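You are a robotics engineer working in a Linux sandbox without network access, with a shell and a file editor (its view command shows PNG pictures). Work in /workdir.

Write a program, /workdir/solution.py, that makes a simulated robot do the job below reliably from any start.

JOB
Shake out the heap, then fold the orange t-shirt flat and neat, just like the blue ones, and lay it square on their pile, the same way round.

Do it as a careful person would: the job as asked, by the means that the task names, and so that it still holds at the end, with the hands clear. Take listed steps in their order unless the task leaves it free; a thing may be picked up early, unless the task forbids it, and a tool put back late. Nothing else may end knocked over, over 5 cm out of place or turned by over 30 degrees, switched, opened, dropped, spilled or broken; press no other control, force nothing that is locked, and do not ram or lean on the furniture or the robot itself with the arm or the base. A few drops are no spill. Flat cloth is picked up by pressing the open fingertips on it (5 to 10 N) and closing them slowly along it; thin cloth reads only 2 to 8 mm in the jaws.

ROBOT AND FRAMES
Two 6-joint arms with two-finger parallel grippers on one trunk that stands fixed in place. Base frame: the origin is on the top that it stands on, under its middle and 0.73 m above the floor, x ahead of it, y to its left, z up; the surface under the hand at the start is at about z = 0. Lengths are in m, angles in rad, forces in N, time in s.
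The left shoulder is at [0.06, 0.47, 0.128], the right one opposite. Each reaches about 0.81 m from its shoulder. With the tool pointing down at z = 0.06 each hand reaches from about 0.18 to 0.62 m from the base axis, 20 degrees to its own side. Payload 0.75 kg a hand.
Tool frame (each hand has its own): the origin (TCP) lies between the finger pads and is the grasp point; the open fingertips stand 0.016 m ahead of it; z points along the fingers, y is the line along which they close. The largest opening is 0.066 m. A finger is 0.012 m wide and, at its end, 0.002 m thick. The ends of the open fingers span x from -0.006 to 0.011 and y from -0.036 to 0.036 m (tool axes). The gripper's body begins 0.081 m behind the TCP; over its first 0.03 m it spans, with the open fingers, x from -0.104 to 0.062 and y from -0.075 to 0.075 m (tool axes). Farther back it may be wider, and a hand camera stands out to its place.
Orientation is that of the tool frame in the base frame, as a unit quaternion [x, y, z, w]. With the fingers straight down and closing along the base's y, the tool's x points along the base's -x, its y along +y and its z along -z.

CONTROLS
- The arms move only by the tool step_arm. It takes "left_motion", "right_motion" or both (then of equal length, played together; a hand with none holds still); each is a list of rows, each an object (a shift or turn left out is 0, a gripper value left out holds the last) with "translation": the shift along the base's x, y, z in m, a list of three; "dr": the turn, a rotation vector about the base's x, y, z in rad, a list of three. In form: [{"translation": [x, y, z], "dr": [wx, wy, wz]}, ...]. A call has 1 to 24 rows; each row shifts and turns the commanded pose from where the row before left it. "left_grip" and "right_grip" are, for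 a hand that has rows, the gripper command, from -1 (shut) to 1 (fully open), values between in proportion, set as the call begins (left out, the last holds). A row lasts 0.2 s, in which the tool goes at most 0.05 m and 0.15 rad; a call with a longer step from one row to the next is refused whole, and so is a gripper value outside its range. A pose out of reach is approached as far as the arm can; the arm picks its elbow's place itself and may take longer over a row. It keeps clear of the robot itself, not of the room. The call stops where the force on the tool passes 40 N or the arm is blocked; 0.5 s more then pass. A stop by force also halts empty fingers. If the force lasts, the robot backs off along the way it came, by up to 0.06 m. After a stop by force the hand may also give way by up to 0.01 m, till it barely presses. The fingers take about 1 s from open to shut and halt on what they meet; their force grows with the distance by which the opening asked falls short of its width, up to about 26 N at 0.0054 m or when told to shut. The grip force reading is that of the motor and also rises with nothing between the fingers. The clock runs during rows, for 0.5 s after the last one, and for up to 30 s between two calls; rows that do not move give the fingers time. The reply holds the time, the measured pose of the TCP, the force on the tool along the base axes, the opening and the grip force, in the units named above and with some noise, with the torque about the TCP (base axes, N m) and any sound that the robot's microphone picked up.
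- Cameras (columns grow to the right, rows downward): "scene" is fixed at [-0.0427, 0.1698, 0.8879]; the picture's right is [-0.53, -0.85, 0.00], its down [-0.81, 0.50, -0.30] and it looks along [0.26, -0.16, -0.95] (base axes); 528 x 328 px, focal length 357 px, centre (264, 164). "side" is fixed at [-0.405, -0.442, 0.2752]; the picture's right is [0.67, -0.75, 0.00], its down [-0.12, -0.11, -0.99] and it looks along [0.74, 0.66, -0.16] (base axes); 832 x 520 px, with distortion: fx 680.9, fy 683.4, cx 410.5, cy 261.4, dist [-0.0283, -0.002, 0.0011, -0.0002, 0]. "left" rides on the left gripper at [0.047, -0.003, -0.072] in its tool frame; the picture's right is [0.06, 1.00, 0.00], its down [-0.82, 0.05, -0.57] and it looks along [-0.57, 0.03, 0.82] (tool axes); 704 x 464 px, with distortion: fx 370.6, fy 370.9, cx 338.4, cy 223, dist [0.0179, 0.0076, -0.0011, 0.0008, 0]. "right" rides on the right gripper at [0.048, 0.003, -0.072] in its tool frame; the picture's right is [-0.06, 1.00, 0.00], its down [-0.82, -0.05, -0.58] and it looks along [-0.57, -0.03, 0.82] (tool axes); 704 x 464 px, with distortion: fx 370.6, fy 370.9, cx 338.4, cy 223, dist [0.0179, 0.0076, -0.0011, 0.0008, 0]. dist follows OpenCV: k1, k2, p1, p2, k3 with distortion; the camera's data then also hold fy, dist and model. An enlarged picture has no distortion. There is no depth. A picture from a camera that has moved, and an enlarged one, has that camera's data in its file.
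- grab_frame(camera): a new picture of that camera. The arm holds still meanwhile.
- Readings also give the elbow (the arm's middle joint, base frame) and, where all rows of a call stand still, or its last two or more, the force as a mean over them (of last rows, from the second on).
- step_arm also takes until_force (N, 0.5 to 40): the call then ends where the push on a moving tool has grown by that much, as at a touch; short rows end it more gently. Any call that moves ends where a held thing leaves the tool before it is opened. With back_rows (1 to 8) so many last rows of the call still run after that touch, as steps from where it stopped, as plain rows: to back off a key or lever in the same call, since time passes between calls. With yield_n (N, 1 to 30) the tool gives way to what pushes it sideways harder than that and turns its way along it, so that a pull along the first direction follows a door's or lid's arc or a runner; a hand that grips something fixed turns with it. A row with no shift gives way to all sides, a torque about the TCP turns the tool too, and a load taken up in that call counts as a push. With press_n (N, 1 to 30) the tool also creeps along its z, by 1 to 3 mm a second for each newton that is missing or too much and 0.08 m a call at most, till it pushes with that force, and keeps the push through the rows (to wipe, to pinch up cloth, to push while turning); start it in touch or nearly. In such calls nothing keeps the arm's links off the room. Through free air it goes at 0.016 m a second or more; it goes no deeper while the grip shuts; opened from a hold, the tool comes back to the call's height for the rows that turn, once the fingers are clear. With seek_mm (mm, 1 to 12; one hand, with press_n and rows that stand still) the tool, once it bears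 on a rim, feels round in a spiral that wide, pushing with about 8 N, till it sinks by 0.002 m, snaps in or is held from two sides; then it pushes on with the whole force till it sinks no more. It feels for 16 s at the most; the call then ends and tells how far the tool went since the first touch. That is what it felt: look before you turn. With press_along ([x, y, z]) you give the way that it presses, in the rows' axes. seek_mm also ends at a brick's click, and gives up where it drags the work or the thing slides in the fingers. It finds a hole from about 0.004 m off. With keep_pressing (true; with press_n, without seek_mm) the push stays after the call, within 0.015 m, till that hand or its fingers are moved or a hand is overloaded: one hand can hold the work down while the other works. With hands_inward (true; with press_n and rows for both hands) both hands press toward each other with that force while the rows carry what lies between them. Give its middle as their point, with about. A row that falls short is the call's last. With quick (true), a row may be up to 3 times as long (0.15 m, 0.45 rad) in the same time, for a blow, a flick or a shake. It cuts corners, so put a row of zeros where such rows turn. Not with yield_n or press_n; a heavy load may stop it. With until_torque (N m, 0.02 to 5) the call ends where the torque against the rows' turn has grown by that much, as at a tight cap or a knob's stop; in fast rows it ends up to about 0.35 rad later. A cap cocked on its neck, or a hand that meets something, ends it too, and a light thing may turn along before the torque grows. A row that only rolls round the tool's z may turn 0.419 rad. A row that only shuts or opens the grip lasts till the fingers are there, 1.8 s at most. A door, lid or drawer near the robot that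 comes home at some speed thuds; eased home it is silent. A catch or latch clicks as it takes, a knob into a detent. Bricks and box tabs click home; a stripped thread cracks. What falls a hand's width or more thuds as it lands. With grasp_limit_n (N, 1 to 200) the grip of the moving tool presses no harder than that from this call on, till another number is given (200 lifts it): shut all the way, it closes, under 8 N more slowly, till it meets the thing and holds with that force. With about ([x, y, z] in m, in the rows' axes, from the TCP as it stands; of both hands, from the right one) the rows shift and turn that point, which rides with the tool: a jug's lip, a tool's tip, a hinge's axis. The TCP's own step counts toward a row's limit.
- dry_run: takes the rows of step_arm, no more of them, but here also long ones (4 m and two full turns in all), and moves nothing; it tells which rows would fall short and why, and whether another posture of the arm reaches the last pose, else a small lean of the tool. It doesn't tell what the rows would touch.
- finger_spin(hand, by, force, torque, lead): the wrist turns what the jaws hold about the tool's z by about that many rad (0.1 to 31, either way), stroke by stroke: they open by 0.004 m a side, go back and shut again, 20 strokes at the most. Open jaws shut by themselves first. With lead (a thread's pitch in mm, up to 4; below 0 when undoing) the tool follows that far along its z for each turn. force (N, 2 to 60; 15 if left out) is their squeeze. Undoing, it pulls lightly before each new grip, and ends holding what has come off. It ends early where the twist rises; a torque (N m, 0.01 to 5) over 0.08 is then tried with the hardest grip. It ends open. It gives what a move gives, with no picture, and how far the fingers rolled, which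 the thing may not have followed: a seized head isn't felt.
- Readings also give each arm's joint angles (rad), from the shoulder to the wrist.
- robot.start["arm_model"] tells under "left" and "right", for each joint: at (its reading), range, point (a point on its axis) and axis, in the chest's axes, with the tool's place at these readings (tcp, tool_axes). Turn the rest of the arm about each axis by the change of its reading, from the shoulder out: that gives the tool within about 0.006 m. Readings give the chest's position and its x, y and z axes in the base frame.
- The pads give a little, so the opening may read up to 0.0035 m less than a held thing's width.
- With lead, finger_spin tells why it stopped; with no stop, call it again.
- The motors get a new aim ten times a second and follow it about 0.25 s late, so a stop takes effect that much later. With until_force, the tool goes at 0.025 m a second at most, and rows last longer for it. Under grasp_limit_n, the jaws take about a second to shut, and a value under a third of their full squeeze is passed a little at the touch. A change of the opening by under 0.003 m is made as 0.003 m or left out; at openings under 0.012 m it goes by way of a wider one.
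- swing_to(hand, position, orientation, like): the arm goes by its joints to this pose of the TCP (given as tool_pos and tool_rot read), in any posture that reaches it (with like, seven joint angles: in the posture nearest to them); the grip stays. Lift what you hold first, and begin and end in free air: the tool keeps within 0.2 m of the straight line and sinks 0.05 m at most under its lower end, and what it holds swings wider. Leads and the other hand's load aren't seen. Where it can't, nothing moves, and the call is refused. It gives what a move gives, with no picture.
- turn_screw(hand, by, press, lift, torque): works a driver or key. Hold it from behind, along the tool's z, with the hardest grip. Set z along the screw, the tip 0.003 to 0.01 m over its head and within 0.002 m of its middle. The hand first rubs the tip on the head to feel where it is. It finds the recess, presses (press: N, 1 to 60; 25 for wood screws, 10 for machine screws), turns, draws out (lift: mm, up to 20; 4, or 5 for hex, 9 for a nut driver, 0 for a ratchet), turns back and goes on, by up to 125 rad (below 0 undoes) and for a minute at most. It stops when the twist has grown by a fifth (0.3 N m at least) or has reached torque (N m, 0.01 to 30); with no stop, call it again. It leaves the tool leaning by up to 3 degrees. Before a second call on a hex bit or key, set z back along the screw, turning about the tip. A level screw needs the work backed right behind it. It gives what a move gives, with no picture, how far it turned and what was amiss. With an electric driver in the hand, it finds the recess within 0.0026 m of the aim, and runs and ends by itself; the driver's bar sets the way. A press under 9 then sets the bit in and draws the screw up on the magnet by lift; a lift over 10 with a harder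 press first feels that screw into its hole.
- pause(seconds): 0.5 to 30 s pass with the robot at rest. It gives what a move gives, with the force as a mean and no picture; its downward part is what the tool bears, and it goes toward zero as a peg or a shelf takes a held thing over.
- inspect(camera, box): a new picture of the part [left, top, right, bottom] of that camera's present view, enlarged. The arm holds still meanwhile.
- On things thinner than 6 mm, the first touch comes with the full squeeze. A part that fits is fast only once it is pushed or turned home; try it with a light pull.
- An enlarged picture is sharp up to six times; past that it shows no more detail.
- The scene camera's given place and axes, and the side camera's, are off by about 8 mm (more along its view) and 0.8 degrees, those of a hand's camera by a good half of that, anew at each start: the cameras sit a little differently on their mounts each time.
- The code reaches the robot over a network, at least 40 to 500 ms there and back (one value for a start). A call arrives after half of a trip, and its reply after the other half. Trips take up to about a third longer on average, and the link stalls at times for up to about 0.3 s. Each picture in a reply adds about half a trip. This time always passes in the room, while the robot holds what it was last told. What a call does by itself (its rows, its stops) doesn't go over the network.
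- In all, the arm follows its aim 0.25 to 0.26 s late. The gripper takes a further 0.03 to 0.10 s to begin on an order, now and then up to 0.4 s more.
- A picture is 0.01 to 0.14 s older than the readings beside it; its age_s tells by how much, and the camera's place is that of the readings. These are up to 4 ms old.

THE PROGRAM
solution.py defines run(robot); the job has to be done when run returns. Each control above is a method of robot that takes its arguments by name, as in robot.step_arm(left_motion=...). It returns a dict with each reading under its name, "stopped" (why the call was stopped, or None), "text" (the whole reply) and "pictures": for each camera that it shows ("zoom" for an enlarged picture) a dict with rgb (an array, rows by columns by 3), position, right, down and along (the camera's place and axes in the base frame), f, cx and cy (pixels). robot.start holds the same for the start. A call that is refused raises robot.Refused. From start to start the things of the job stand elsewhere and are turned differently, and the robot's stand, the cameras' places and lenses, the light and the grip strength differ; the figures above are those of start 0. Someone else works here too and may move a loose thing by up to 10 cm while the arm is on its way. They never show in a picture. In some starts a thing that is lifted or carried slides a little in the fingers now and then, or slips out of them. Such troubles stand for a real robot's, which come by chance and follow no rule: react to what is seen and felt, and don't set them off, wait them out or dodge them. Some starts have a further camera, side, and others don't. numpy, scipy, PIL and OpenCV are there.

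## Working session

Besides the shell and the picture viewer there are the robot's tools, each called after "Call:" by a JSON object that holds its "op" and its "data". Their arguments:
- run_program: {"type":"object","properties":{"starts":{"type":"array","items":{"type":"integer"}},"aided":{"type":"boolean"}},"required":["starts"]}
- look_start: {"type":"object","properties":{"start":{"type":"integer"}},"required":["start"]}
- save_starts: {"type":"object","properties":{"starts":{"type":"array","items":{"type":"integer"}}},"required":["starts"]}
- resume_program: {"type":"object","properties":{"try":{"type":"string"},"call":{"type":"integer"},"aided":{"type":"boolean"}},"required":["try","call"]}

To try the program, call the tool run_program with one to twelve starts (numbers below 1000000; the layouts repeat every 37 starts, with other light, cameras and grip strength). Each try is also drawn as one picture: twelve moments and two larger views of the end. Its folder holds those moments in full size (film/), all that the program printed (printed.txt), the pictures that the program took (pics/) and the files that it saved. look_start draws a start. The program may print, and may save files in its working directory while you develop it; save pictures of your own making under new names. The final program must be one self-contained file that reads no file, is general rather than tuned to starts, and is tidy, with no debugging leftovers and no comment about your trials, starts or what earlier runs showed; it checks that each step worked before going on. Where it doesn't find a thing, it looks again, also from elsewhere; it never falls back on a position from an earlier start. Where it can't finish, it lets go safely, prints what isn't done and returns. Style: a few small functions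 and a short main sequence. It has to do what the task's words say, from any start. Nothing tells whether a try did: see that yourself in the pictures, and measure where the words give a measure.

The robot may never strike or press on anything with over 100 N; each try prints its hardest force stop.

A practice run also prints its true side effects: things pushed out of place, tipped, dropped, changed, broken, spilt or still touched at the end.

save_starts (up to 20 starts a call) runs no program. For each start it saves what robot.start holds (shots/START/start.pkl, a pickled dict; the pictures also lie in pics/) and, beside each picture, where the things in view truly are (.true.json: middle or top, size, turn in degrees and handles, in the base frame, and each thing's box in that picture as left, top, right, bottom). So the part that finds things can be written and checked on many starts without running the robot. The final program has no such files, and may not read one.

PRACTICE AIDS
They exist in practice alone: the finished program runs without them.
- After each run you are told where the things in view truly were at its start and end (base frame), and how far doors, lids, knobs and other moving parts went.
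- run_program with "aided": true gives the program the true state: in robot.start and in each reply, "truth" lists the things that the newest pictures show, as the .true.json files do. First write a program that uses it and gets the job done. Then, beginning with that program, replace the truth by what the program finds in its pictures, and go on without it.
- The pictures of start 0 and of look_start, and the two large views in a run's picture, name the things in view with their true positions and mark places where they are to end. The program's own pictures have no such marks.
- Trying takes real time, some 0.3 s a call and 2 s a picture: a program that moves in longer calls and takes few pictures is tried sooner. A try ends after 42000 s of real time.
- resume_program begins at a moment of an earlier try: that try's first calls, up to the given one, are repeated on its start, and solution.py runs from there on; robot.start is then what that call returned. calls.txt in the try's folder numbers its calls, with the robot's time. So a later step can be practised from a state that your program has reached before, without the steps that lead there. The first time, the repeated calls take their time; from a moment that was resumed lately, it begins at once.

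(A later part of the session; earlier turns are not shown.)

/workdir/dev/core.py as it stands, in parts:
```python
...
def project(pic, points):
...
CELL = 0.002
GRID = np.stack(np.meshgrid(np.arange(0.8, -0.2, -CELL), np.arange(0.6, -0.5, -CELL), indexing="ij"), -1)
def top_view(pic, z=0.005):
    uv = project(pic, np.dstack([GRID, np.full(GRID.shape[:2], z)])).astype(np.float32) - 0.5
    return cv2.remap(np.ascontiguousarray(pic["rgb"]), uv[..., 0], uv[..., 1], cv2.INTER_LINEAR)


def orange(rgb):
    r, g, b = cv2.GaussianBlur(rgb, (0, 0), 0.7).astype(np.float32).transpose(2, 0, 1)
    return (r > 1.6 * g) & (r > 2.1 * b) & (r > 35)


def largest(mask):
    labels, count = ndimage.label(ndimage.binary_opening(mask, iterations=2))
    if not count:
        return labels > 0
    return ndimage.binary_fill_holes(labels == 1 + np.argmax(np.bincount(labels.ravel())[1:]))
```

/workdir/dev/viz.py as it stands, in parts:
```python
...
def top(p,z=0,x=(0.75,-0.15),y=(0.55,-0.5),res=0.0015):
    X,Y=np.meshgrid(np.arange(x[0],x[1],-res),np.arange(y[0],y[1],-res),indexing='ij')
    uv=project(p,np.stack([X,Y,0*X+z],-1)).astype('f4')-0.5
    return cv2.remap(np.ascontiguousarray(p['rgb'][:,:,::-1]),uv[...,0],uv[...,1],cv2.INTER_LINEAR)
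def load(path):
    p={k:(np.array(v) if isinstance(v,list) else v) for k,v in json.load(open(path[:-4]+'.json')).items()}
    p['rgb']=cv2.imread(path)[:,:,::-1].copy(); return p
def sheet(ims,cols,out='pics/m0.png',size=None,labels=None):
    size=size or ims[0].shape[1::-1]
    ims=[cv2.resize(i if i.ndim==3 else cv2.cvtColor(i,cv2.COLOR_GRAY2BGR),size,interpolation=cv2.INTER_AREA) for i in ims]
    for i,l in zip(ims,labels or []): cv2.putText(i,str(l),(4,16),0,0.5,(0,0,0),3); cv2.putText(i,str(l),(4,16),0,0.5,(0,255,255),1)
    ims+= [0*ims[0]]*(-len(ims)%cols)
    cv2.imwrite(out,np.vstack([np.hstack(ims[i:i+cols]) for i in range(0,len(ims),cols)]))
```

Call:
{"op": "run_program", "data": {"starts": [3,6,15,22,12,9], "aided": true}}

```text
start 3: the program crashed; ended at 60 s after 37 calls; force stops 0; side effects: gl tee is still touched; picture: runs/006_start3/film.png
truly, at the start (base frame, m): orange t-shirt middle [0.208, -0.038, 0.036], its own corners (two of the hem, then the upper outer ends) [[0.257, -0.096, 0.002], [0.188, -0.05, 0.002], [0.271, 0.049, 0.001], [0.192, -0.134, 0.001]], the middle of its top edge [0.184, 0.07, 0.001], 17% lying open; folded blue t-shirt middle [0.555, 0.255, 0.043], turned 45.0 degrees; folded blue t-shirt middle [0.555, 0.267, 0.022], turned 43.0 degrees; guest laundry board middle [0.561, 0.256, 0.007], turned 44.0 degrees
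truly, at the end (base frame, m): orange t-shirt middle [0.248, -0.006, 0.304], its own corners (two of the hem, then the upper outer ends) [[0.211, -0.262, 0.449], [0.275, -0.075, 0.22], [0.236, 0.256, 0.444], [0.241, -0.128, 0.086]], the middle of its top edge [0.248, 0.137, 0.184], 18% lying open; airer winch crank middle [-0.084, 0.197, 0.426], turned to 0.0 degrees (shut 0.0, open 1440.0)
truly, parts that move: airer winch crank turns from 0 (shut) to 1440 (open) degrees: 0 at the start, 0 to 0 on the way, 0 at the end
Traceback (most recent call last):
  File "solution.py", line 30, in run
    A.go({h:[pose(h,[0.35,w*SIDE[h],0.4]),pose(h,[0.14,w*SIDE[h],0.05])] for h in HANDS})
    ~~~~^^^^^^^^^^^^^^^^^^^^^^^^^^^^^^^^^^^^^^^^^^^^^^^^^^^^^^^^^^^^^^^^^^^^^^^^^^^^^^^^^
  File "/workdir/dev/core.py", line 94, in go
    if not self.call({h: r[i:i + 24] for h, r in rows.items()}, gaps, **options):
           ~~~~~~~~~^^^^^^^^^^^^^^^^^^^^^^^^^^^^^^^^^^^^^^^^^^^^^^^^^^^^^^^^^^^^
  File "/workdir/dev/core.py", line 64, in call
    self.now = self.robot.step_arm(**args, **options)
               ~~~~~~~~~~~~~~~~~~~^^^^^^^^^^^^^^^^^^^
  File "/workdir/dev/spy.py", line 15, in w
    r=fn(**k); s.n+=1
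Refused: row 1 steps farther than a row can; nothing moved

start 6: the program crashed; ended at 64 s after 37 calls; force stops 0; side effects: gl tee is still touched; picture: runs/006_start6/film.png
truly, at the start (base frame, m): orange t-shirt middle [0.215, -0.026, 0.036], its own corners (two of the hem, then the upper outer ends) [[0.132, -0.009, 0.004], [0.213, 0.061, 0.001], [0.27, -0.013, 0.009], [0.229, -0.051, 0.001]], the middle of its top edge [0.261, -0.056, 0.015], 15% lying open; folded blue t-shirt middle [0.557, 0.228, 0.043], turned 43.0 degrees; folded blue t-shirt middle [0.558, 0.242, 0.022], turned 40.0 degrees; guest laundry board middle [0.563, 0.229, 0.007], turned 42.0 degrees
truly, at the end (base frame, m): orange t-shirt middle [0.259, -0.041, 0.355], its own corners (two of the hem, then the upper outer ends) [[0.232, 0.084, 0.184], [0.252, 0.252, 0.455], [0.281, -0.018, 0.181], [0.217, -0.213, 0.318]], the middle of its top edge [0.271, -0.226, 0.373], 17% lying open; airer winch crank middle [-0.084, 0.197, 0.426], turned to 0.0 degrees (shut 0.0, open 1440.0)
truly, parts that move: airer winch crank turns from 0 (shut) to 1440 (open) degrees: 0 at the start, 0 to 0 on the way, 0 at the end
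Traceback (most recent call last):
  File "solution.py", line 30, in run
    A.go({h:[pose(h,[0.35,w*SIDE[h],0.4]),pose(h,[0.14,w*SIDE[h],0.05])] for h in HANDS})
    ~~~~^^^^^^^^^^^^^^^^^^^^^^^^^^^^^^^^^^^^^^^^^^^^^^^^^^^^^^^^^^^^^^^^^^^^^^^^^^^^^^^^^
  File "/workdir/dev/core.py", line 94, in go
    if not self.call({h: r[i:i + 24] for h, r in rows.items()}, gaps, **options):
           ~~~~~~~~~^^^^^^^^^^^^^^^^^^^^^^^^^^^^^^^^^^^^^^^^^^^^^^^^^^^^^^^^^^^^
  File "/workdir/dev/core.py", line 64, in call
    self.now = self.robot.step_arm(**args, **options)
               ~~~~~~~~~~~~~~~~~~~^^^^^^^^^^^^^^^^^^^
  File "/workdir/dev/spy.py", line 15, in w
    r=fn(**k); s.n+=1
Refused: row 1 steps farther than a row can; nothing moved

start 15: the program crashed; ended at 55 s after 37 calls; force stops 0; side effects: gl tee is still touched; picture: runs/006_start15/film.png
truly, at the start (base frame, m): orange t-shirt middle [0.23, -0.033, 0.036], its own corners (two of the hem, then the upper outer ends) [[0.182, 0.025, 0.002], [0.25, -0.021, 0.002], [0.167, -0.12, 0.001], [0.247, 0.064, 0.001]], the middle of its top edge [0.254, -0.141, 0.001], 18% lying open; folded blue t-shirt middle [0.564, 0.241, 0.043], turned 56.0 degrees; folded blue t-shirt middle [0.553, 0.25, 0.022], turned 54.0 degrees; guest laundry board middle [0.569, 0.244, 0.007], turned 55.0 degrees
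truly, at the end (base frame, m): orange t-shirt middle [0.257, 0.24, 0.251], its own corners (two of the hem, then the upper outer ends) [[0.228, 0.283, 0.107], [0.249, 0.157, 0.002], [0.271, 0.233, 0.099], [0.241, 0.297, 0.383]], the middle of its top edge [0.312, 0.303, 0.346], 12% lying open; airer winch crank middle [-0.084, 0.197, 0.426], turned to 0.0 degrees (shut 0.0, open 1440.0)
truly, parts that move: airer winch crank turns from 0 (shut) to 1440 (open) degrees: 0 at the start, 0 to 0 on the way, 0 at the end
Traceback (most recent call last):
  File "solution.py", line 30, in run
    A.go({h:[pose(h,[0.35,w*SIDE[h],0.4]),pose(h,[0.14,w*SIDE[h],0.05])] for h in HANDS})
    ~~~~^^^^^^^^^^^^^^^^^^^^^^^^^^^^^^^^^^^^^^^^^^^^^^^^^^^^^^^^^^^^^^^^^^^^^^^^^^^^^^^^^
  File "/workdir/dev/core.py", line 94, in go
    if not self.call({h: r[i:i + 24] for h, r in rows.items()}, gaps, **options):
           ~~~~~~~~~^^^^^^^^^^^^^^^^^^^^^^^^^^^^^^^^^^^^^^^^^^^^^^^^^^^^^^^^^^^^
  File "/workdir/dev/core.py", line 64, in call
    self.now = self.robot.step_arm(**args, **options)
               ~~~~~~~~~~~~~~~~~~~^^^^^^^^^^^^^^^^^^^
  File "/workdir/dev/spy.py", line 15, in w
    r=fn(**k); s.n+=1
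Refused: row 1 steps farther than a row can; nothing moved

start 22: the program crashed; ended at 65 s after 37 calls; force stops 0; side effects: gl tee is still touched; picture: runs/006_start22/film.png
truly, at the start (base frame, m): orange t-shirt middle [0.224, -0.044, 0.036], its own corners (two of the hem, then the upper outer ends) [[0.306, -0.062, 0.004], [0.225, -0.132, 0.001], [0.169, -0.058, 0.009], [0.21, -0.02, 0.001]], the middle of its top edge [0.177, -0.015, 0.015], 15% lying open; folded blue t-shirt middle [0.549, 0.246, 0.043], turned 44.0 degrees; folded blue t-shirt middle [0.549, 0.259, 0.022], turned 41.0 degrees; guest laundry board middle [0.555, 0.247, 0.007], turned 42.0 degrees
truly, at the end (base frame, m): orange t-shirt middle [0.25, 0.035, 0.361], its own corners (two of the hem, then the upper outer ends) [[0.295, -0.033, 0.223], [0.261, -0.262, 0.449], [0.232, -0.053, 0.159], [0.267, 0.264, 0.395]], the middle of its top edge [0.23, 0.194, 0.29], 22% lying open; airer winch crank middle [-0.084, 0.197, 0.426], turned to 0.0 degrees (shut 0.0, open 1440.0)
truly, parts that move: airer winch crank turns from 0 (shut) to 1440 (open) degrees: 0 at the start, 0 to 0 on the way, 0 at the end
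Traceback (most recent call last):
  File "solution.py", line 30, in run
    A.go({h:[pose(h,[0.35,w*SIDE[h],0.4]),pose(h,[0.14,w*SIDE[h],0.05])] for h in HANDS})
    ~~~~^^^^^^^^^^^^^^^^^^^^^^^^^^^^^^^^^^^^^^^^^^^^^^^^^^^^^^^^^^^^^^^^^^^^^^^^^^^^^^^^^
  File "/workdir/dev/core.py", line 94, in go
    if not self.call({h: r[i:i + 24] for h, r in rows.items()}, gaps, **options):
           ~~~~~~~~~^^^^^^^^^^^^^^^^^^^^^^^^^^^^^^^^^^^^^^^^^^^^^^^^^^^^^^^^^^^^
  File "/workdir/dev/core.py", line 64, in call
    self.now = self.robot.step_arm(**args, **options)
               ~~~~~~~~~~~~~~~~~~~^^^^^^^^^^^^^^^^^^^
  File "/workdir/dev/spy.py", line 15, in w
    r=fn(**k); s.n+=1
Refused: row 1 steps farther than a row can; nothing moved

start 12: the program crashed; ended at 68 s after 37 calls; force stops 0; side effects: gl tee is still touched; picture: runs/006_start12/film.png
truly, at the start (base frame, m): orange t-shirt middle [0.144, -0.097, 0.036], its own corners (two of the hem, then the upper outer ends) [[0.061, -0.08, 0.004], [0.142, -0.009, 0.001], [0.199, -0.084, 0.009], [0.158, -0.121, 0.001]], the middle of its top edge [0.191, -0.126, 0.015], 15% lying open; folded blue t-shirt middle [0.503, 0.169, 0.043], turned 37.0 degrees; folded blue t-shirt middle [0.508, 0.186, 0.022], turned 35.0 degrees; guest laundry board middle [0.509, 0.17, 0.007], turned 36.0 degrees
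truly, at the end (base frame, m): orange t-shirt middle [0.247, -0.029, 0.357], its own corners (two of the hem, then the upper outer ends) [[0.222, 0.126, 0.203], [0.245, 0.252, 0.441], [0.262, -0.017, 0.192], [0.191, -0.218, 0.286]], the middle of its top edge [0.255, -0.229, 0.385], 15% lying open; airer winch crank middle [-0.155, 0.127, 0.426], turned to 0.0 degrees (shut 0.0, open 1440.0)
truly, parts that move: airer winch crank turns from 0 (shut) to 1440 (open) degrees: 0 at the start, 0 to 0 on the way, 0 at the end
Traceback (most recent call last):
  File "solution.py", line 30, in run
    A.go({h:[pose(h,[0.35,w*SIDE[h],0.4]),pose(h,[0.14,w*SIDE[h],0.05])] for h in HANDS})
    ~~~~^^^^^^^^^^^^^^^^^^^^^^^^^^^^^^^^^^^^^^^^^^^^^^^^^^^^^^^^^^^^^^^^^^^^^^^^^^^^^^^^^
  File "/workdir/dev/core.py", line 94, in go
    if not self.call({h: r[i:i + 24] for h, r in rows.items()}, gaps, **options):
           ~~~~~~~~~^^^^^^^^^^^^^^^^^^^^^^^^^^^^^^^^^^^^^^^^^^^^^^^^^^^^^^^^^^^^
  File "/workdir/dev/core.py", line 64, in call
    self.now = self.robot.step_arm(**args, **options)
               ~~~~~~~~~~~~~~~~~~~^^^^^^^^^^^^^^^^^^^
  File "/workdir/dev/spy.py", line 15, in w
    r=fn(**k); s.n+=1
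Refused: row 1 steps farther than a row can; nothing moved

start 9: the program crashed; ended at 59 s after 37 calls; force stops 0; side effects: gl tee is still touched; picture: runs/006_start9/film.png
truly, at the start (base frame, m): orange t-shirt middle [0.067, -0.179, 0.036], its own corners (two of the hem, then the upper outer ends) [[0.115, -0.238, 0.002], [0.047, -0.191, 0.002], [0.13, -0.093, 0.001], [0.05, -0.276, 0.001]], the middle of its top edge [0.043, -0.071, 0.001], 17% lying open; folded blue t-shirt middle [0.425, 0.111, 0.043], turned 56.0 degrees; folded blue t-shirt middle [0.415, 0.119, 0.022], turned 53.0 degrees; guest laundry board middle [0.431, 0.113, 0.007], turned 55.0 degrees
truly, at the end (base frame, m): orange t-shirt middle [0.246, -0.02, 0.343], its own corners (two of the hem, then the upper outer ends) [[0.288, -0.073, 0.242], [0.244, -0.255, 0.448], [0.223, -0.143, 0.128], [0.247, 0.246, 0.465]], the middle of its top edge [0.244, 0.118, 0.226], 18% lying open
truly, parts that move: airer winch crank turns from 0 (shut) to 1440 (open) degrees: 0 at the start, 0 to 0 on the way, 0 at the end
Traceback (most recent call last):
  File "solution.py", line 30, in run
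    A.go({h:[pose(h,[0.35,w*SIDE[h],0.4]),pose(h,[0.14,w*SIDE[h],0.05])] for h in HANDS})
    ~~~~^^^^^^^^^^^^^^^^^^^^^^^^^^^^^^^^^^^^^^^^^^^^^^^^^^^^^^^^^^^^^^^^^^^^^^^^^^^^^^^^^
  File "/workdir/dev/core.py", line 94, in go
    if not self.call({h: r[i:i + 24] for h, r in rows.items()}, gaps, **options):
           ~~~~~~~~~^^^^^^^^^^^^^^^^^^^^^^^^^^^^^^^^^^^^^^^^^^^^^^^^^^^^^^^^^^^^
  File "/workdir/dev/core.py", line 64, in call
    self.now = self.robot.step_arm(**args, **options)
               ~~~~~~~~~~~~~~~~~~~^^^^^^^^^^^^^^^^^^^
  File "/workdir/dev/spy.py", line 15, in w
    r=fn(**k); s.n+=1
Refused: row 1 steps farther than a row can; nothing moved
```

```bash
cd /workdir; grep -v TRUTH runs/006_start3/log.txt | grep -v grab_fr | cut -c1-270; cat > dev/strip.py <<'E'
import sys; sys.path.insert(0,'/workdir/dev')
from viz import *
# usage: strip.py RUNGLOB cam first last [width]
runs=sorted(glob.glob('runs/'+sys.argv[1])); cam=sys.argv[2]; a,b=int(sys.argv[3]),(int(sys.argv[4]) or None); W=int(sys.argv[5]) if len(sys.argv)>5 else 300
rows=[];labs=[]
for r in runs:
    fs=sorted(f for c in cam.split(',') for f in glob.glob(f'{r}/pics/*_{c}.png'))[a:b]
    rows.append([(top(load(f),x=(0.65,-0.1),y=(0.52,-0.48)) if ('scene' in f or 'zoom' in f) else cv2.imread(f)) for f in fs]); labs.append([r.split('start')[1]+':'+os.path.basename(f)[:3] for f in fs])
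n=int(sys.argv[6]) if len(sys.argv)>6 else max(map(len,rows)); ims=[];L=[]
for r,l in zip(rows,labs):
    k=0 if len(sys.argv)>7 else -len(r)%n
    ims+=r+[np.zeros((9,9,3),'u1')]*k; L+=l+['']*k
sheet(ims,n,size=(W,int(W*(0.75 if 'scene' in cam or 'zoom' in cam else 0.63))),labels=L)
E
python3 dev/strip.py '006*' side 1 0 250
```

```text
1 step_arm left=8 right=8 w=2 t=2.2 L[0.2843, 0.3588, 0.2517] F[7.6, -3.2, 3.4] g=0.066 R[0.2854, -0.3577, 0.2542] F[9.0, 3.5, 4.3] g=0.066
heap [ 0.22539278 -0.03922001]
3 step_arm right=10 right_grip=0.52 w=18 t=5.2 R[0.2248, -0.0416, 0.0628] F[0.7, 2.5, 5.0] g=0.05
4 step_arm right=1 right_grip=-1.0 w=166 t=10.8 R[0.2242, -0.0413, 0.0601] F[0.8, 0.8, 4.1] g=0.0045
5 step_arm right=8 left=8 quick=True w=219 t=13.2 L[0.2836, 0.3586, 0.2519] F[8.1, -4.0, 3.4] g=0.066 R[0.1934, 0.0279, 0.4462] F[-1.8, -8.4, -6.5] g=0.0043
7 step_arm right=11 w=283 t=16.2 R[0.199, -0.2531, 0.0989] F[4.9, 8.5, 0.6] g=0.0043
tip [0.164   0.02075] [0.16752885 0.00106378]
9 step_arm left=11 left_grip=0.52 w=354 t=19.4 L[0.1689, 0.0042, 0.0315] F[0.4, -2.3, 3.2] g=0.05
10 step_arm left=6 press_n=4 w=397 t=21.2 L[0.1692, 0.0032, 0.0198] F[2.1, -5.3, 13.2] g=0.05
11 step_arm left=1 left_grip=-1.0 press_n=4 w=424 t=22.7 L[0.1661, 0.0022, 0.0195] F[-1.4, -1.9, 7.6] g=0.0015
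13 step_arm right=1 right_grip=1.0 w=468 t=24.5 R[0.1994, -0.2548, 0.0978] F[4.4, 7.3, -1.1] g=0.066
14 step_arm left=11 right=11 quick=True w=515 t=27.6 L[0.1923, -0.0347, 0.6566] F[-2.1, 7.5, -7.8] g=0.0014 R[0.2781, -0.3644, 0.2615] F[-6.6, -2.9, -7.4] g=0.066
16 step_arm left=13 w=563 t=31.1 L[0.2041, 0.2437, 0.3077] F[3.8, -7.3, 5.7] g=0.0014
tip [ 0.15261538 -0.09076923] [ 0.15809576 -0.07153474]
18 step_arm right=10 right_grip=0.52 w=603 t=34.0 R[0.1598, -0.0698, 0.0416] F[0.4, 2.9, 4.7] g=0.05
19 step_arm right=6 press_n=4 w=629 t=35.9 R[0.1603, -0.0697, 0.0276] F[1.2, 2.6, 4.1] g=0.05
20 step_arm right=1 right_grip=-1.0 press_n=4 w=669 t=38.1 R[0.1607, -0.0691, 0.0216] F[0.6, 3.5, 7.1] g=0.0019
22 step_arm left=1 left_grip=1.0 w=714 t=40.0 L[0.205, 0.2469, 0.3067] F[3.2, -8.4, 7.1] g=0.066
23 step_arm right=11 left=11 quick=True w=780 t=43.0 L[0.2849, 0.3604, 0.247] F[4.8, -3.0, 4.9] g=0.066 R[0.1904, 0.0371, 0.6537] F[-1.5, -12.5, -14.4] g=0.0019
25 step_arm right=13 w=846 t=46.5 R[0.2037, -0.243, 0.3048] F[5.2, 8.6, 6.4] g=0.0018
tip [0.19271429 0.09442857] [0.18676889 0.0753327 ]
27 step_arm left=9 left_grip=0.52 w=904 t=49.2 L[0.189, 0.0774, 0.0302] F[1.4, -1.8, 3.7] g=0.05
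28 step_arm left=6 press_n=4 w=942 t=51.0 L[0.1889, 0.0762, 0.0198] F[0.1, 2.7, 10.4] g=0.05
29 step_arm left=1 left_grip=-1.0 press_n=4 w=985 t=52.9 L[0.1883, 0.0756, 0.0189] F[1.1, -3.4, 11.3] g=0.0018
31 step_arm left=12 right=12 w=1053 t=56.2 L[0.2449, 0.242, 0.4672] F[-0.2, -0.6, -6.2] g=0.0018 R[0.2431, -0.2429, 0.469] F[-1.2, 1.3, -8.2] g=0.0018
34 step_arm left=9 right=9 until_force=8 w=1079 t=57.8 L[0.2444, 0.2462, 0.4689] F[2.1, -0.9, 7.6] g=0.0018 R[0.2417, -0.2485, 0.4722] F[-2.2, -3.0, -2.5] g=0.0018 !! stopped in row 2 (right hand): the force on the tool changed by as much as was asked; the commanded pos
```

View /workdir/pics/m0.png

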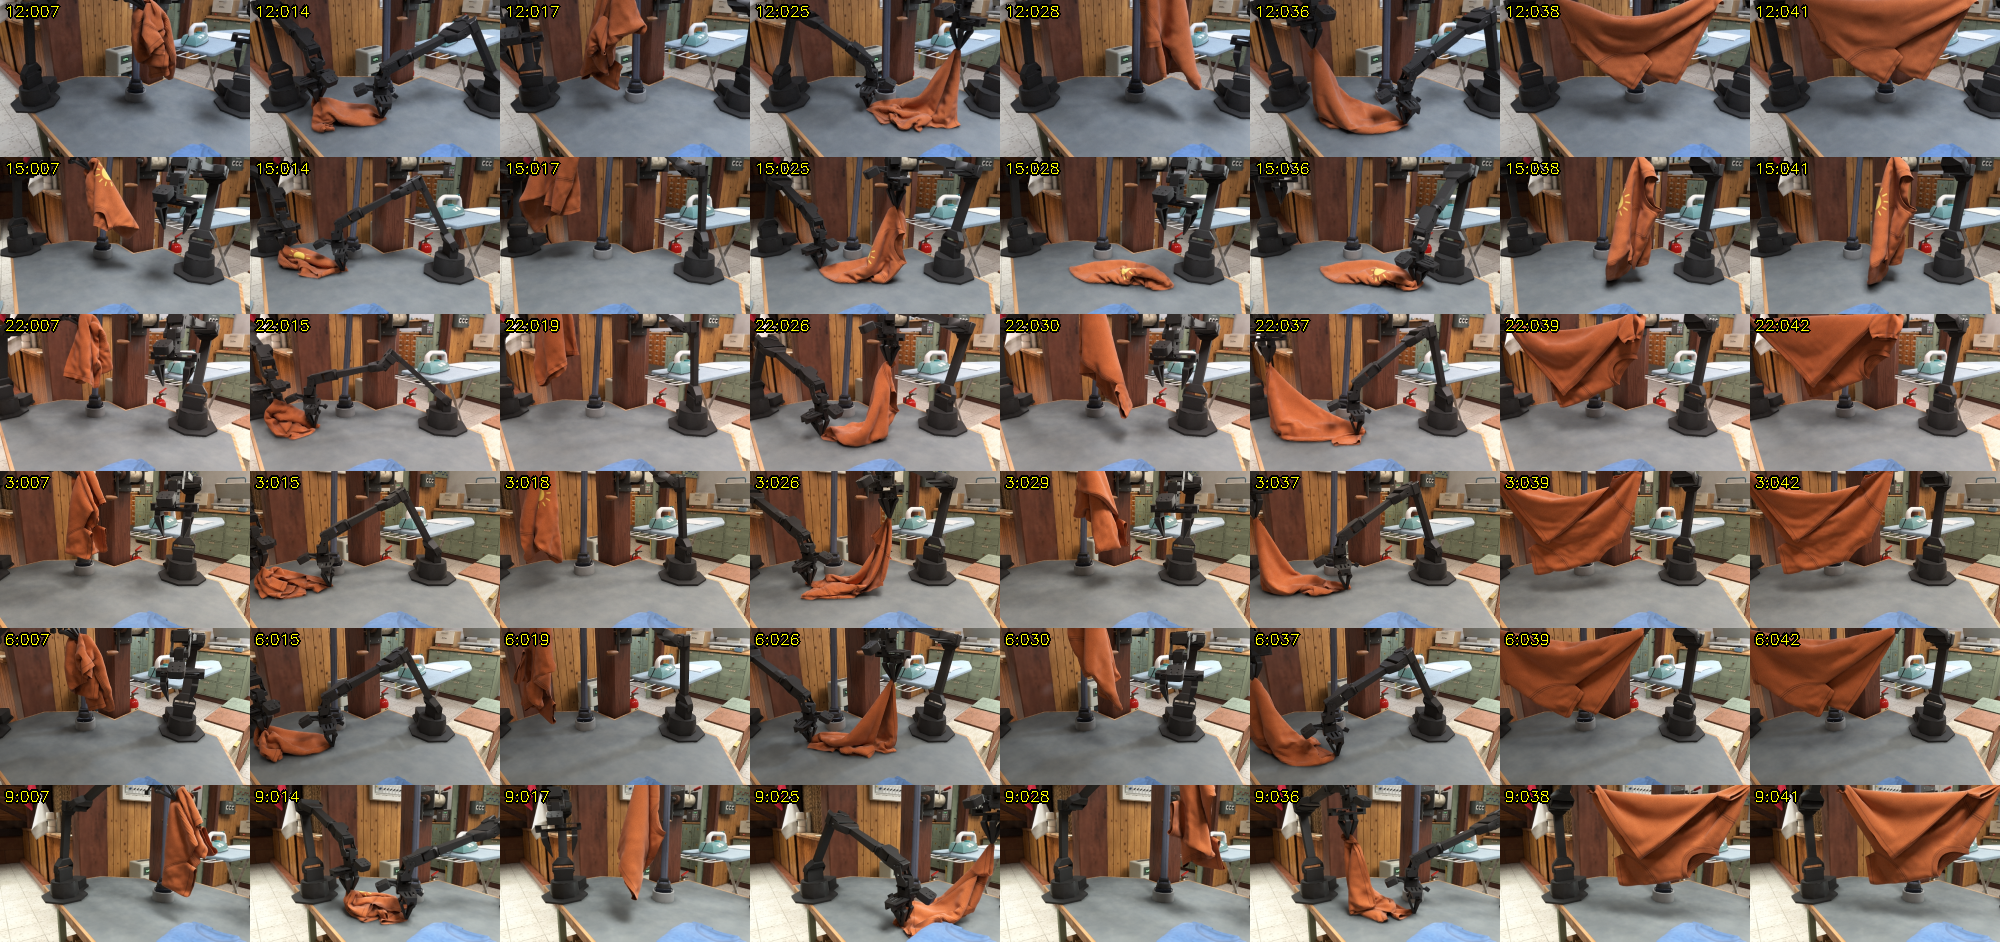

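```bash
cd /workdir; for s in 3 6 9 12 15 22; do echo "== $s"; grep step_arm runs/006_start$s/log.txt | tail -1 | grep -o "w=.* t=[0-9.]*"; grep -h "grip=-1" runs/006_start$s/log.txt | grep -o "[LR]\[.*" | cut -c1-200; done; python3 dev/strip.py '006*' scene 1 0 300; python3 - <<'E'
import json,numpy as np,glob
D=[]
for f in glob.glob('/workdir/runs/006*/log.txt'):
    for l in open(f):
        if 'TRUTH' in l:
            t=json.loads(l.split('TRUTH')[1]); P=np.array(t['own_corners']+[t['neck']]); D.append(np.linalg.norm(P[:,None]-P,axis=2))
print(np.max(D,0).round(3))
E
```

```text
== 3
w=1079 t=57.8
R[0.2242, -0.0413, 0.0601] F[0.8, 0.8, 4.1] g=0.0045
L[0.1661, 0.0022, 0.0195] F[-1.4, -1.9, 7.6] g=0.0015
R[0.1607, -0.0691, 0.0216] F[0.6, 3.5, 7.1] g=0.0019
L[0.1883, 0.0756, 0.0189] F[1.1, -3.4, 11.3] g=0.0018
== 6
w=1143 t=62.0
R[0.2093, -0.037, 0.0582] F[0.8, 0.6, 3.9] g=0.0068
L[0.1771, 0.0003, 0.02] F[-1.4, 0.7, 6.7] g=0.0027
R[0.1505, -0.0861, 0.0202] F[-0.4, -1.5, 8.6] g=0.0033
L[0.2445, 0.0291, 0.0193] F[1.1, -2.7, 7.4] g=0.0038
== 9
w=1105 t=56.8
R[0.0701, -0.1731, 0.0548] F[0.7, 0.7, 2.5] g=0.0086
L[0.2203, -0.0233, 0.0182] F[1.5, -3.4, 10.1] g=0.0016
R[0.276, -0.0311, 0.0144] F[2.6, 3.7, 8.6] g=0.0041
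L[0.1569, 0.0043, 0.0154] F[-1.7, 3.0, 7.5] g=0.0041
== 12
w=1192 t=65.9
R[0.1322, -0.1053, 0.0574] F[0.4, -4.5, 2.4] g=0.0062
L[0.1853, -0.012, 0.018] F[0.7, -3.9, 7.6] g=0.0024
R[0.0906, -0.0601, 0.0169] F[-0.5, 3.9, 8.8] g=0.0034
L[0.2205, 0.0766, 0.0183] F[1.8, -4.3, 8.2] g=0.0041
== 15
w=974 t=53.5
R[0.239, -0.0441, 0.0585] F[-0.4, 0.3, 5.0] g=0.01
L[0.1787, 0.0117, 0.0191] F[-2.0, 1.5, 9.0] g=0.0042
R[0.1979, -0.0773, 0.0241] F[-0.4, -1.6, 3.5] g=0.0
L[0.223, 0.3434, 0.022] F[1.6, -1.4, 8.6] g=0.005
== 22
w=1184 t=62.7
R[0.2296, -0.0529, 0.0568] F[-0.5, -0.9, 4.3] g=0.0044
L[0.1844, -0.0815, 0.0208] F[0.2, 3.6, 6.7] g=0.0051
R[0.2413, -0.0179, 0.0178] F[-0.6, -1.2, 11.2] g=0.0017
L[0.2159, 0.1179, 0.0195] F[0.3, 1.0, 7.4] g=0.0034
[[0.    0.325 0.547 0.396 0.48 ]
 [0.325 0.    0.406 0.549 0.485]
 [0.547 0.406 0.    0.526 0.288]
 [0.396 0.549 0.526 0.    0.283]
 [0.48  0.485 0.288 0.283 0.   ]]
```

View /workdir/pics/m0.png

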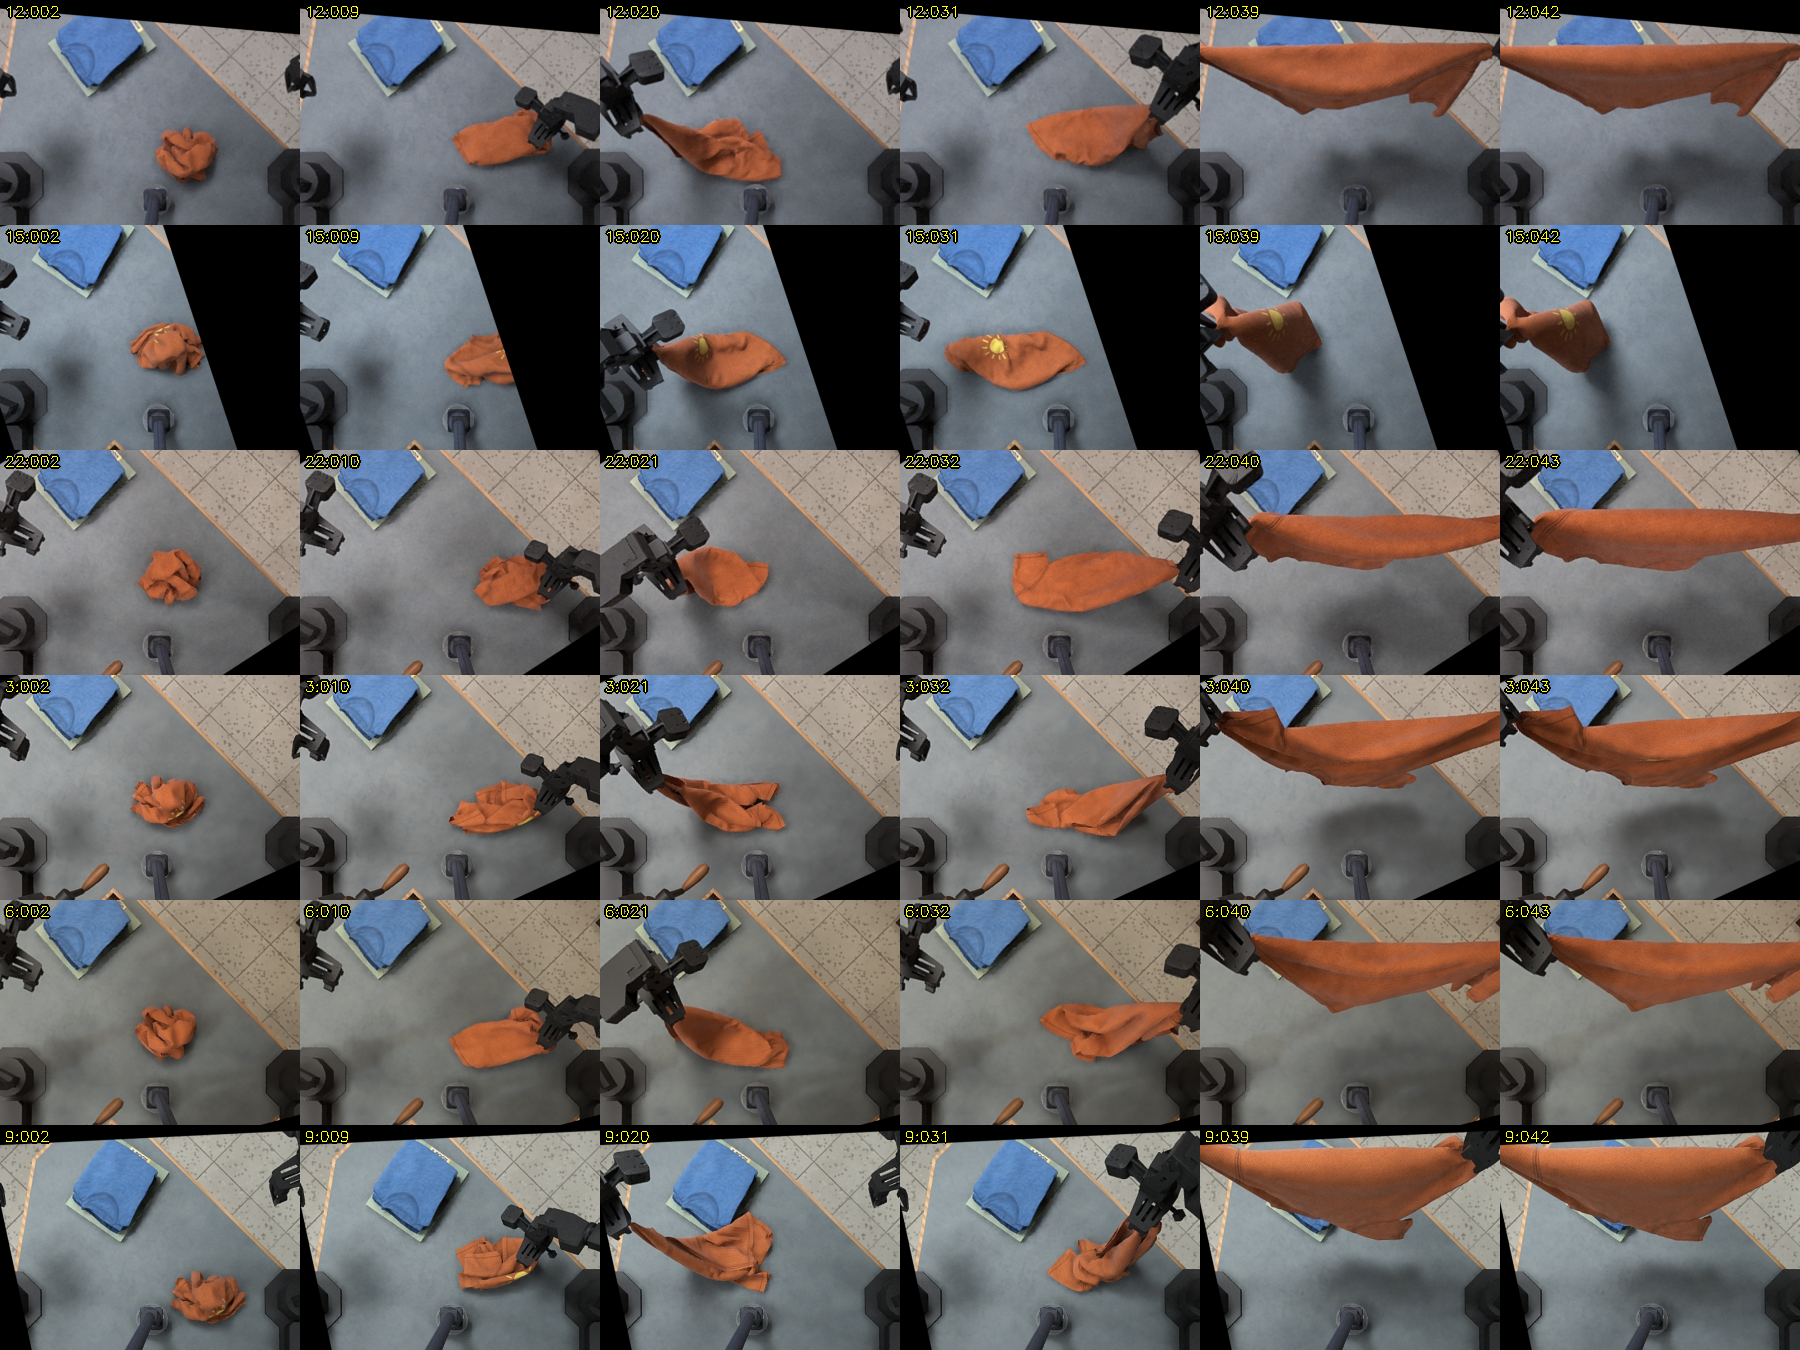

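```bash
cd /workdir; cat > /tmp/b.py <<'E'
import sys; sys.path.insert(0,'dev')
from viz import *
from scipy import ndimage
from core import GRID,CELL
X,Y=GRID[...,0],GRID[...,1]
def px(P): return np.stack([(0.6-P[...,1])/CELL,(0.8-P[...,0])/CELL],-1)
half=np.array([(0.06,0),(0.165,0.03),(0.265,0.10),(0.215,0.185),(0.168,0.16),(0.168,0.455)])
foot=np.vstack([half,[(-0.1,0.455),(-0.1,0.01)]])
def dense(p): return np.vstack([np.linspace(a,b,max(2,int(np.linalg.norm(a-b)/0.02)),endpoint=False) for a,b in zip(p,np.roll(p,-1,0))])
F=dense(foot)-[0,0.23]
ims=[];labs=[]
for s in range(40):
    d=pickle.load(open(f'shots/{s}/start.pkl','rb')); th={}
    for c in d['pictures']:
        for t in json.load(open(f'shots/{s}/pics/000_{c}.true.json'))['things']: th[t['name']]=t
    b=th['guest laundry board']; a=np.radians(b['yaw']); dx,dy=X-b['centre'][0],Y-b['centre'][1]
    sh=round((0.57-(b['centre'][0]+b['centre'][1])*.707)*10)/10
    free=~((abs(dx*np.cos(a)+dy*np.sin(a))<0.115)&(abs(-dx*np.sin(a)+dy*np.cos(a))<0.14))&(X-Y<0.58)&(np.hypot(X,Y)>0.05)&(np.hypot(X-.06,abs(Y)-.47)>0.105)&(Y<0.587-.707*sh-0.144*(X+.707*sh-0.324))&~((X<0)&(abs(Y)<0.05))
    uv=project(d['pictures']['scene'],np.dstack([GRID,0*X])); vis=(uv[...,0]>0)&(uv[...,0]<528)&(uv[...,1]>0)&(uv[...,1]<328)
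    out=[]; im=np.dstack([free*100+vis*60]*3).astype('u1')
    for useVis in (0,1):
      m=free&(vis|(useVis==0)); sd=(ndimage.distance_transform_edt(m)-ndimage.distance_transform_edt(~m))*CELL
      C=np.stack(np.meshgrid(np.arange(0.08,0.36,0.008),np.arange(-0.25,0.3,0.008)),-1).reshape(-1,2)
      for k,(hem,free_side) in enumerate(((1,1),(1,-1),(-1,1),(-1,-1))):
        best=(-9,)
        for ang in np.radians(np.arange(-50,51,5)):
            bx=np.array([-np.sin(ang),np.cos(ang)]); ax=np.array([np.cos(ang),np.sin(ang)])
            P=C[:,None]+F[:,:1]*ax*free_side+F[:,1:]*bx*hem
            q=np.round(px(P)).astype(int); v=sd[q[...,1].clip(0,499),q[...,0].clip(0,549)].min(1); i=v.argmax()
            if v[i]>best[0]: best=(v[i],ang,C[i],P[i])
        out.append(f"{best[0]*1000:4.0f}@{np.degrees(best[1]):3.0f}")
        if useVis: cv2.polylines(im,[px(best[3]).astype('i4')],True,[(0,0,255),(0,255,0),(255,100,0),(0,255,255)][k],2)
    print(s,sh,' '.join(out[:4]),' | ',' '.join(out[4:])); ims.append(im); labs.append(s)
sheet(ims[:16],4,size=(330,300),labels=labs)
E
echo "cols: hemL-freeFar(red) hemL-freeNear(green) hemR-freeFar(blue) hemR-freeNear(yellow)"; python3 /tmp/b.py
```

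```text
cols: hemL-freeFar(red) hemL-freeNear(green) hemR-freeFar(blue) hemR-freeNear(yellow)
0 0.1   15@ 20   18@-30   23@-30   36@-40  |    15@ 20   18@-30   23@-30   36@-40
1 0.1   19@ 20   22@ 30   26@-30   40@-40  |    19@ 20   22@ 30   26@-30   40@-40
2 0.0   64@ 10   74@ 35   63@ 40   63@ 10  |    64@ 10   74@ 35   63@ 40   63@ 10
3 0.0   68@ 20   74@ 35   57@ 50   60@ 15  |    68@ 20   74@ 35   57@ 50   60@ 15
4 0.1   30@ 25   30@ 25   30@ 25   44@-45  |     3@-50   18@-30   28@-30   44@-45
5 0.0   66@ 15   74@ 35   59@ 45   62@ 15  |    25@ 15   40@ 30   26@ 45   32@ 10
6 0.0   63@ 20   69@ 40   59@ 45   58@ 15  |    63@ 20   69@ 40   59@ 45   58@ 15
7 0.0   66@ 20   70@ 40   57@ 50   58@ 15  |    66@ 20   70@ 40   57@ 50   58@ 15
8 0.0   67@ 20   70@ 40   59@ 45   60@ 15  |    67@ 20   70@ 40   59@ 45   60@ 15
9 0.2    6@ 50   11@-35   11@-30    8@-35  |     3@-50   11@-35   11@-30    8@-35
10 0.0   65@ 10   74@ 35   69@ 35   63@ 10  |    39@ 30   36@ 35   48@ 20   61@  5
11 0.0   68@ 15   74@ 35   60@ 45   62@ 15  |    38@ 15   54@ 30   42@ 50   46@ 35
12 0.1   32@ 15   40@ 35   38@ 35   41@-45  |    32@ 15   40@ 35   38@ 35   41@-45
13 0.0   68@ 25   74@ 35   61@ 50   60@ 15  |    51@ 25   54@ 35   54@ 35   60@ 15
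14 0.0   66@ 20   74@ 35   58@ 45   60@ 15  |    43@ 15   48@ 35   36@ 45   47@ 10
15 0.0   65@ 25   66@ 35   59@ 45   59@ 15  |    47@ 20   48@ 30   39@ 25   45@ 20
16 0.0   59@ 25   62@ 40   55@ 45   52@ 15  |    59@ 25   62@ 40   55@ 45   52@ 15
17 0.1   24@ 25   25@ 30   28@-30   43@-45  |    24@ 25   25@ 30   28@-30   43@-45
18 0.0   66@ 20   70@ 40   57@ 50   57@ 15  |    16@ 15   26@ 35   14@ 30   23@ 10
19 0.1   26@ 20   26@ 25   26@-30   43@-45  |    24@ 30   22@ 30   26@-30   43@-45
20 0.0   67@ 15   74@ 35   65@ 40   63@ 10  |    64@ 10   69@ 35   65@ 40   63@ 10
21 0.0   65@ 10   74@ 35   65@ 40   63@ 10  |    65@ 10   74@ 35   65@ 40   63@ 10
22 0.0   65@ 20   70@ 40   55@ 45   56@ 15  |    65@ 20   70@ 40   55@ 45   56@ 15
23 0.0   68@ 25   69@ 35   64@ 45   60@ 15  |    43@ 30   47@ 35   50@ 30   60@ 15
24 0.1   29@ 20   37@ 35   34@ 35   42@-45  |    29@ 20   37@ 35   34@ 35   33@ 25
25 0.1   30@ 20   32@ 30   32@ 30   44@-45  |     8@  5   18@-30   28@-30   44@-45
26 0.0   58@ 25   58@ 35   54@ 35   52@ 15  |    58@ 25   58@ 35   54@ 35   52@ 15
27 0.0   63@ 20   67@ 40   58@ 45   55@ 15  |    63@ 20   67@ 40   58@ 45   55@ 15
28 0.0   66@ 20   74@ 35   59@ 45   61@ 15  |    66@ 20   74@ 35   59@ 45   61@ 15
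29 0.0   66@ 20   74@ 35   60@ 45   62@ 15  |    28@  5   20@-45   36@-30   44@-45
30 0.1   32@ 15   43@ 30   37@ 35   38@-45  |    32@ 15   43@ 30   37@ 35   37@ 20
31 0.2    6@ 35    3@-30   13@-30    4@-45  |     3@-50    3@-30   13@-30    4@-45
32 0.0   66@ 15   74@ 35   59@ 45   62@ 15  |    66@ 15   74@ 35   59@ 45   62@ 15
33 0.0   66@ 25   68@ 35   57@ 50   55@ 15  |    66@ 25   68@ 35   57@ 50   55@ 15
34 0.0   71@ 15   74@ 35   65@ 45   63@ 10  |    51@ 15   57@ 25   40@ 20   53@ 10
35 0.0   69@ 20   73@ 35   63@ 45   61@ 15  |    39@ 30   39@ 35   46@ 30   60@ 15
36 0.0   72@ 20   74@ 35   63@ 45   62@ 15  |    46@ 25   42@ 35   45@ 40   38@ 40
37 0.1   15@ 20   18@-30   23@-30   36@-40  |    15@ 20   18@-30   23@-30   36@-40
38 0.1   19@ 20   22@ 30   26@-30   40@-40  |    19@ 20   22@ 30   21@ 30   18@ 20
39 0.0   64@ 10   74@ 35   63@ 40   63@ 10  |    64@ 10   74@ 35   63@ 40   63@ 10
```

View /workdir/pics/m0.png

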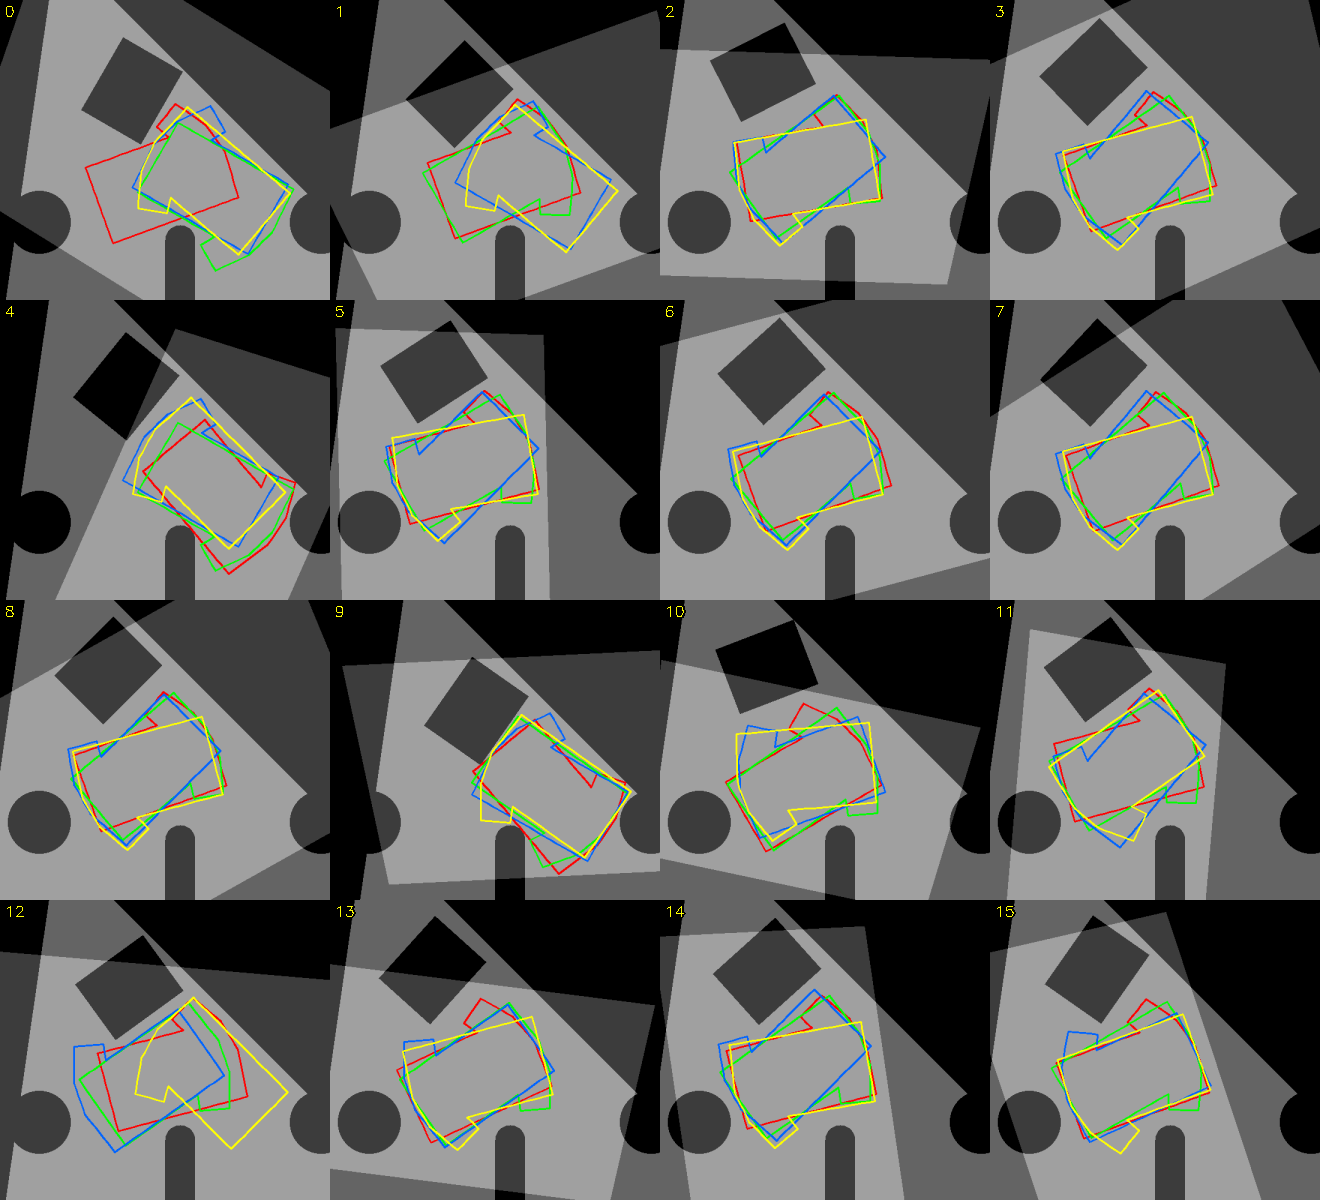

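```bash
cd /workdir; python3 - <<'E'
import json,numpy as np,glob,re
for f in sorted(glob.glob('/workdir/runs/006*/log.txt')):
    g=None; out=[]
    for l in open(f):
        if 'grip=-1' in l and 'press' in l: g=np.array(eval(re.search(r'[LR](\[.*?\])',l)[1]))
        if 'TRUTH' in l and g is not None:
            t=json.loads(l.split('TRUTH')[1]); P=np.array(t['own_corners']+[t['neck']]); out.append(str((np.linalg.norm(P[:,:2]-g[:2],axis=1)*100).round().astype(int))); g=None
    print(f.split('/')[3],' '.join(out))
E
cat > /tmp/b.py <<'E'
import sys; sys.path.insert(0,'dev')
from viz import sheet,pickle
from core import *
def free_table(view,cloth):
    log=np.log(view.astype(np.float32)+12)
    slope=np.max([ndimage.gaussian_gradient_magnitude(log[...,c],1.5) for c in range(3)],0)
    plain=((slope<0.022)&(view.max(2)>0))|ndimage.binary_dilation(cloth,iterations=12)
    labels,_=ndimage.label(ndimage.binary_opening(ndimage.binary_fill_holes(plain)&plain,iterations=4))
    top=ndimage.binary_fill_holes(labels==np.bincount(labels[cloth]).argmax())
    return ndimage.binary_dilation(top,iterations=3)
ims=[]
for s in range(40):
    v=top_view(pickle.load(open(f'shots/{s}/start.pkl','rb'))['pictures']['scene'])
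    o=orange(v); c=largest(o&(GRID[...,0]>-0.03)); f=free_table(v,c)
    im=v[:,:,::-1].copy(); im[o&~c]=(255,0,255)
    for m,col in((f,(0,255,0)),(c,(255,255,0))): cv2.drawContours(im,cv2.findContours(m.astype('u1'),cv2.RETR_LIST,cv2.CHAIN_APPROX_NONE)[0],-1,col,2)
    ims.append(im)
sheet(ims,8,size=(240,218),labels=range(40))
E
python3 /tmp/b.py
```

```text
006_start12 [ 6  2 20 12 22] [32 33 24 13  7] [16  1 28 29 35]
006_start15 [15 16 25  7 15] [24  2 21 37 37] [19 44 22  7  7]
006_start22 [ 2  9 11  5  5] [22  2 14 24 29] [35 37 25  6 10]
006_start3 [13 18  2 10  6] [ 3 14 33 11 27] [34 33  3 28 12]
006_start6 [ 6  1 20 15 24] [36 35 25  6  8] [19  2 27 27 32]
006_start9 [ 7 16  3  0 12] [11  1 14 29 22] [15 27 18  0 13]
```

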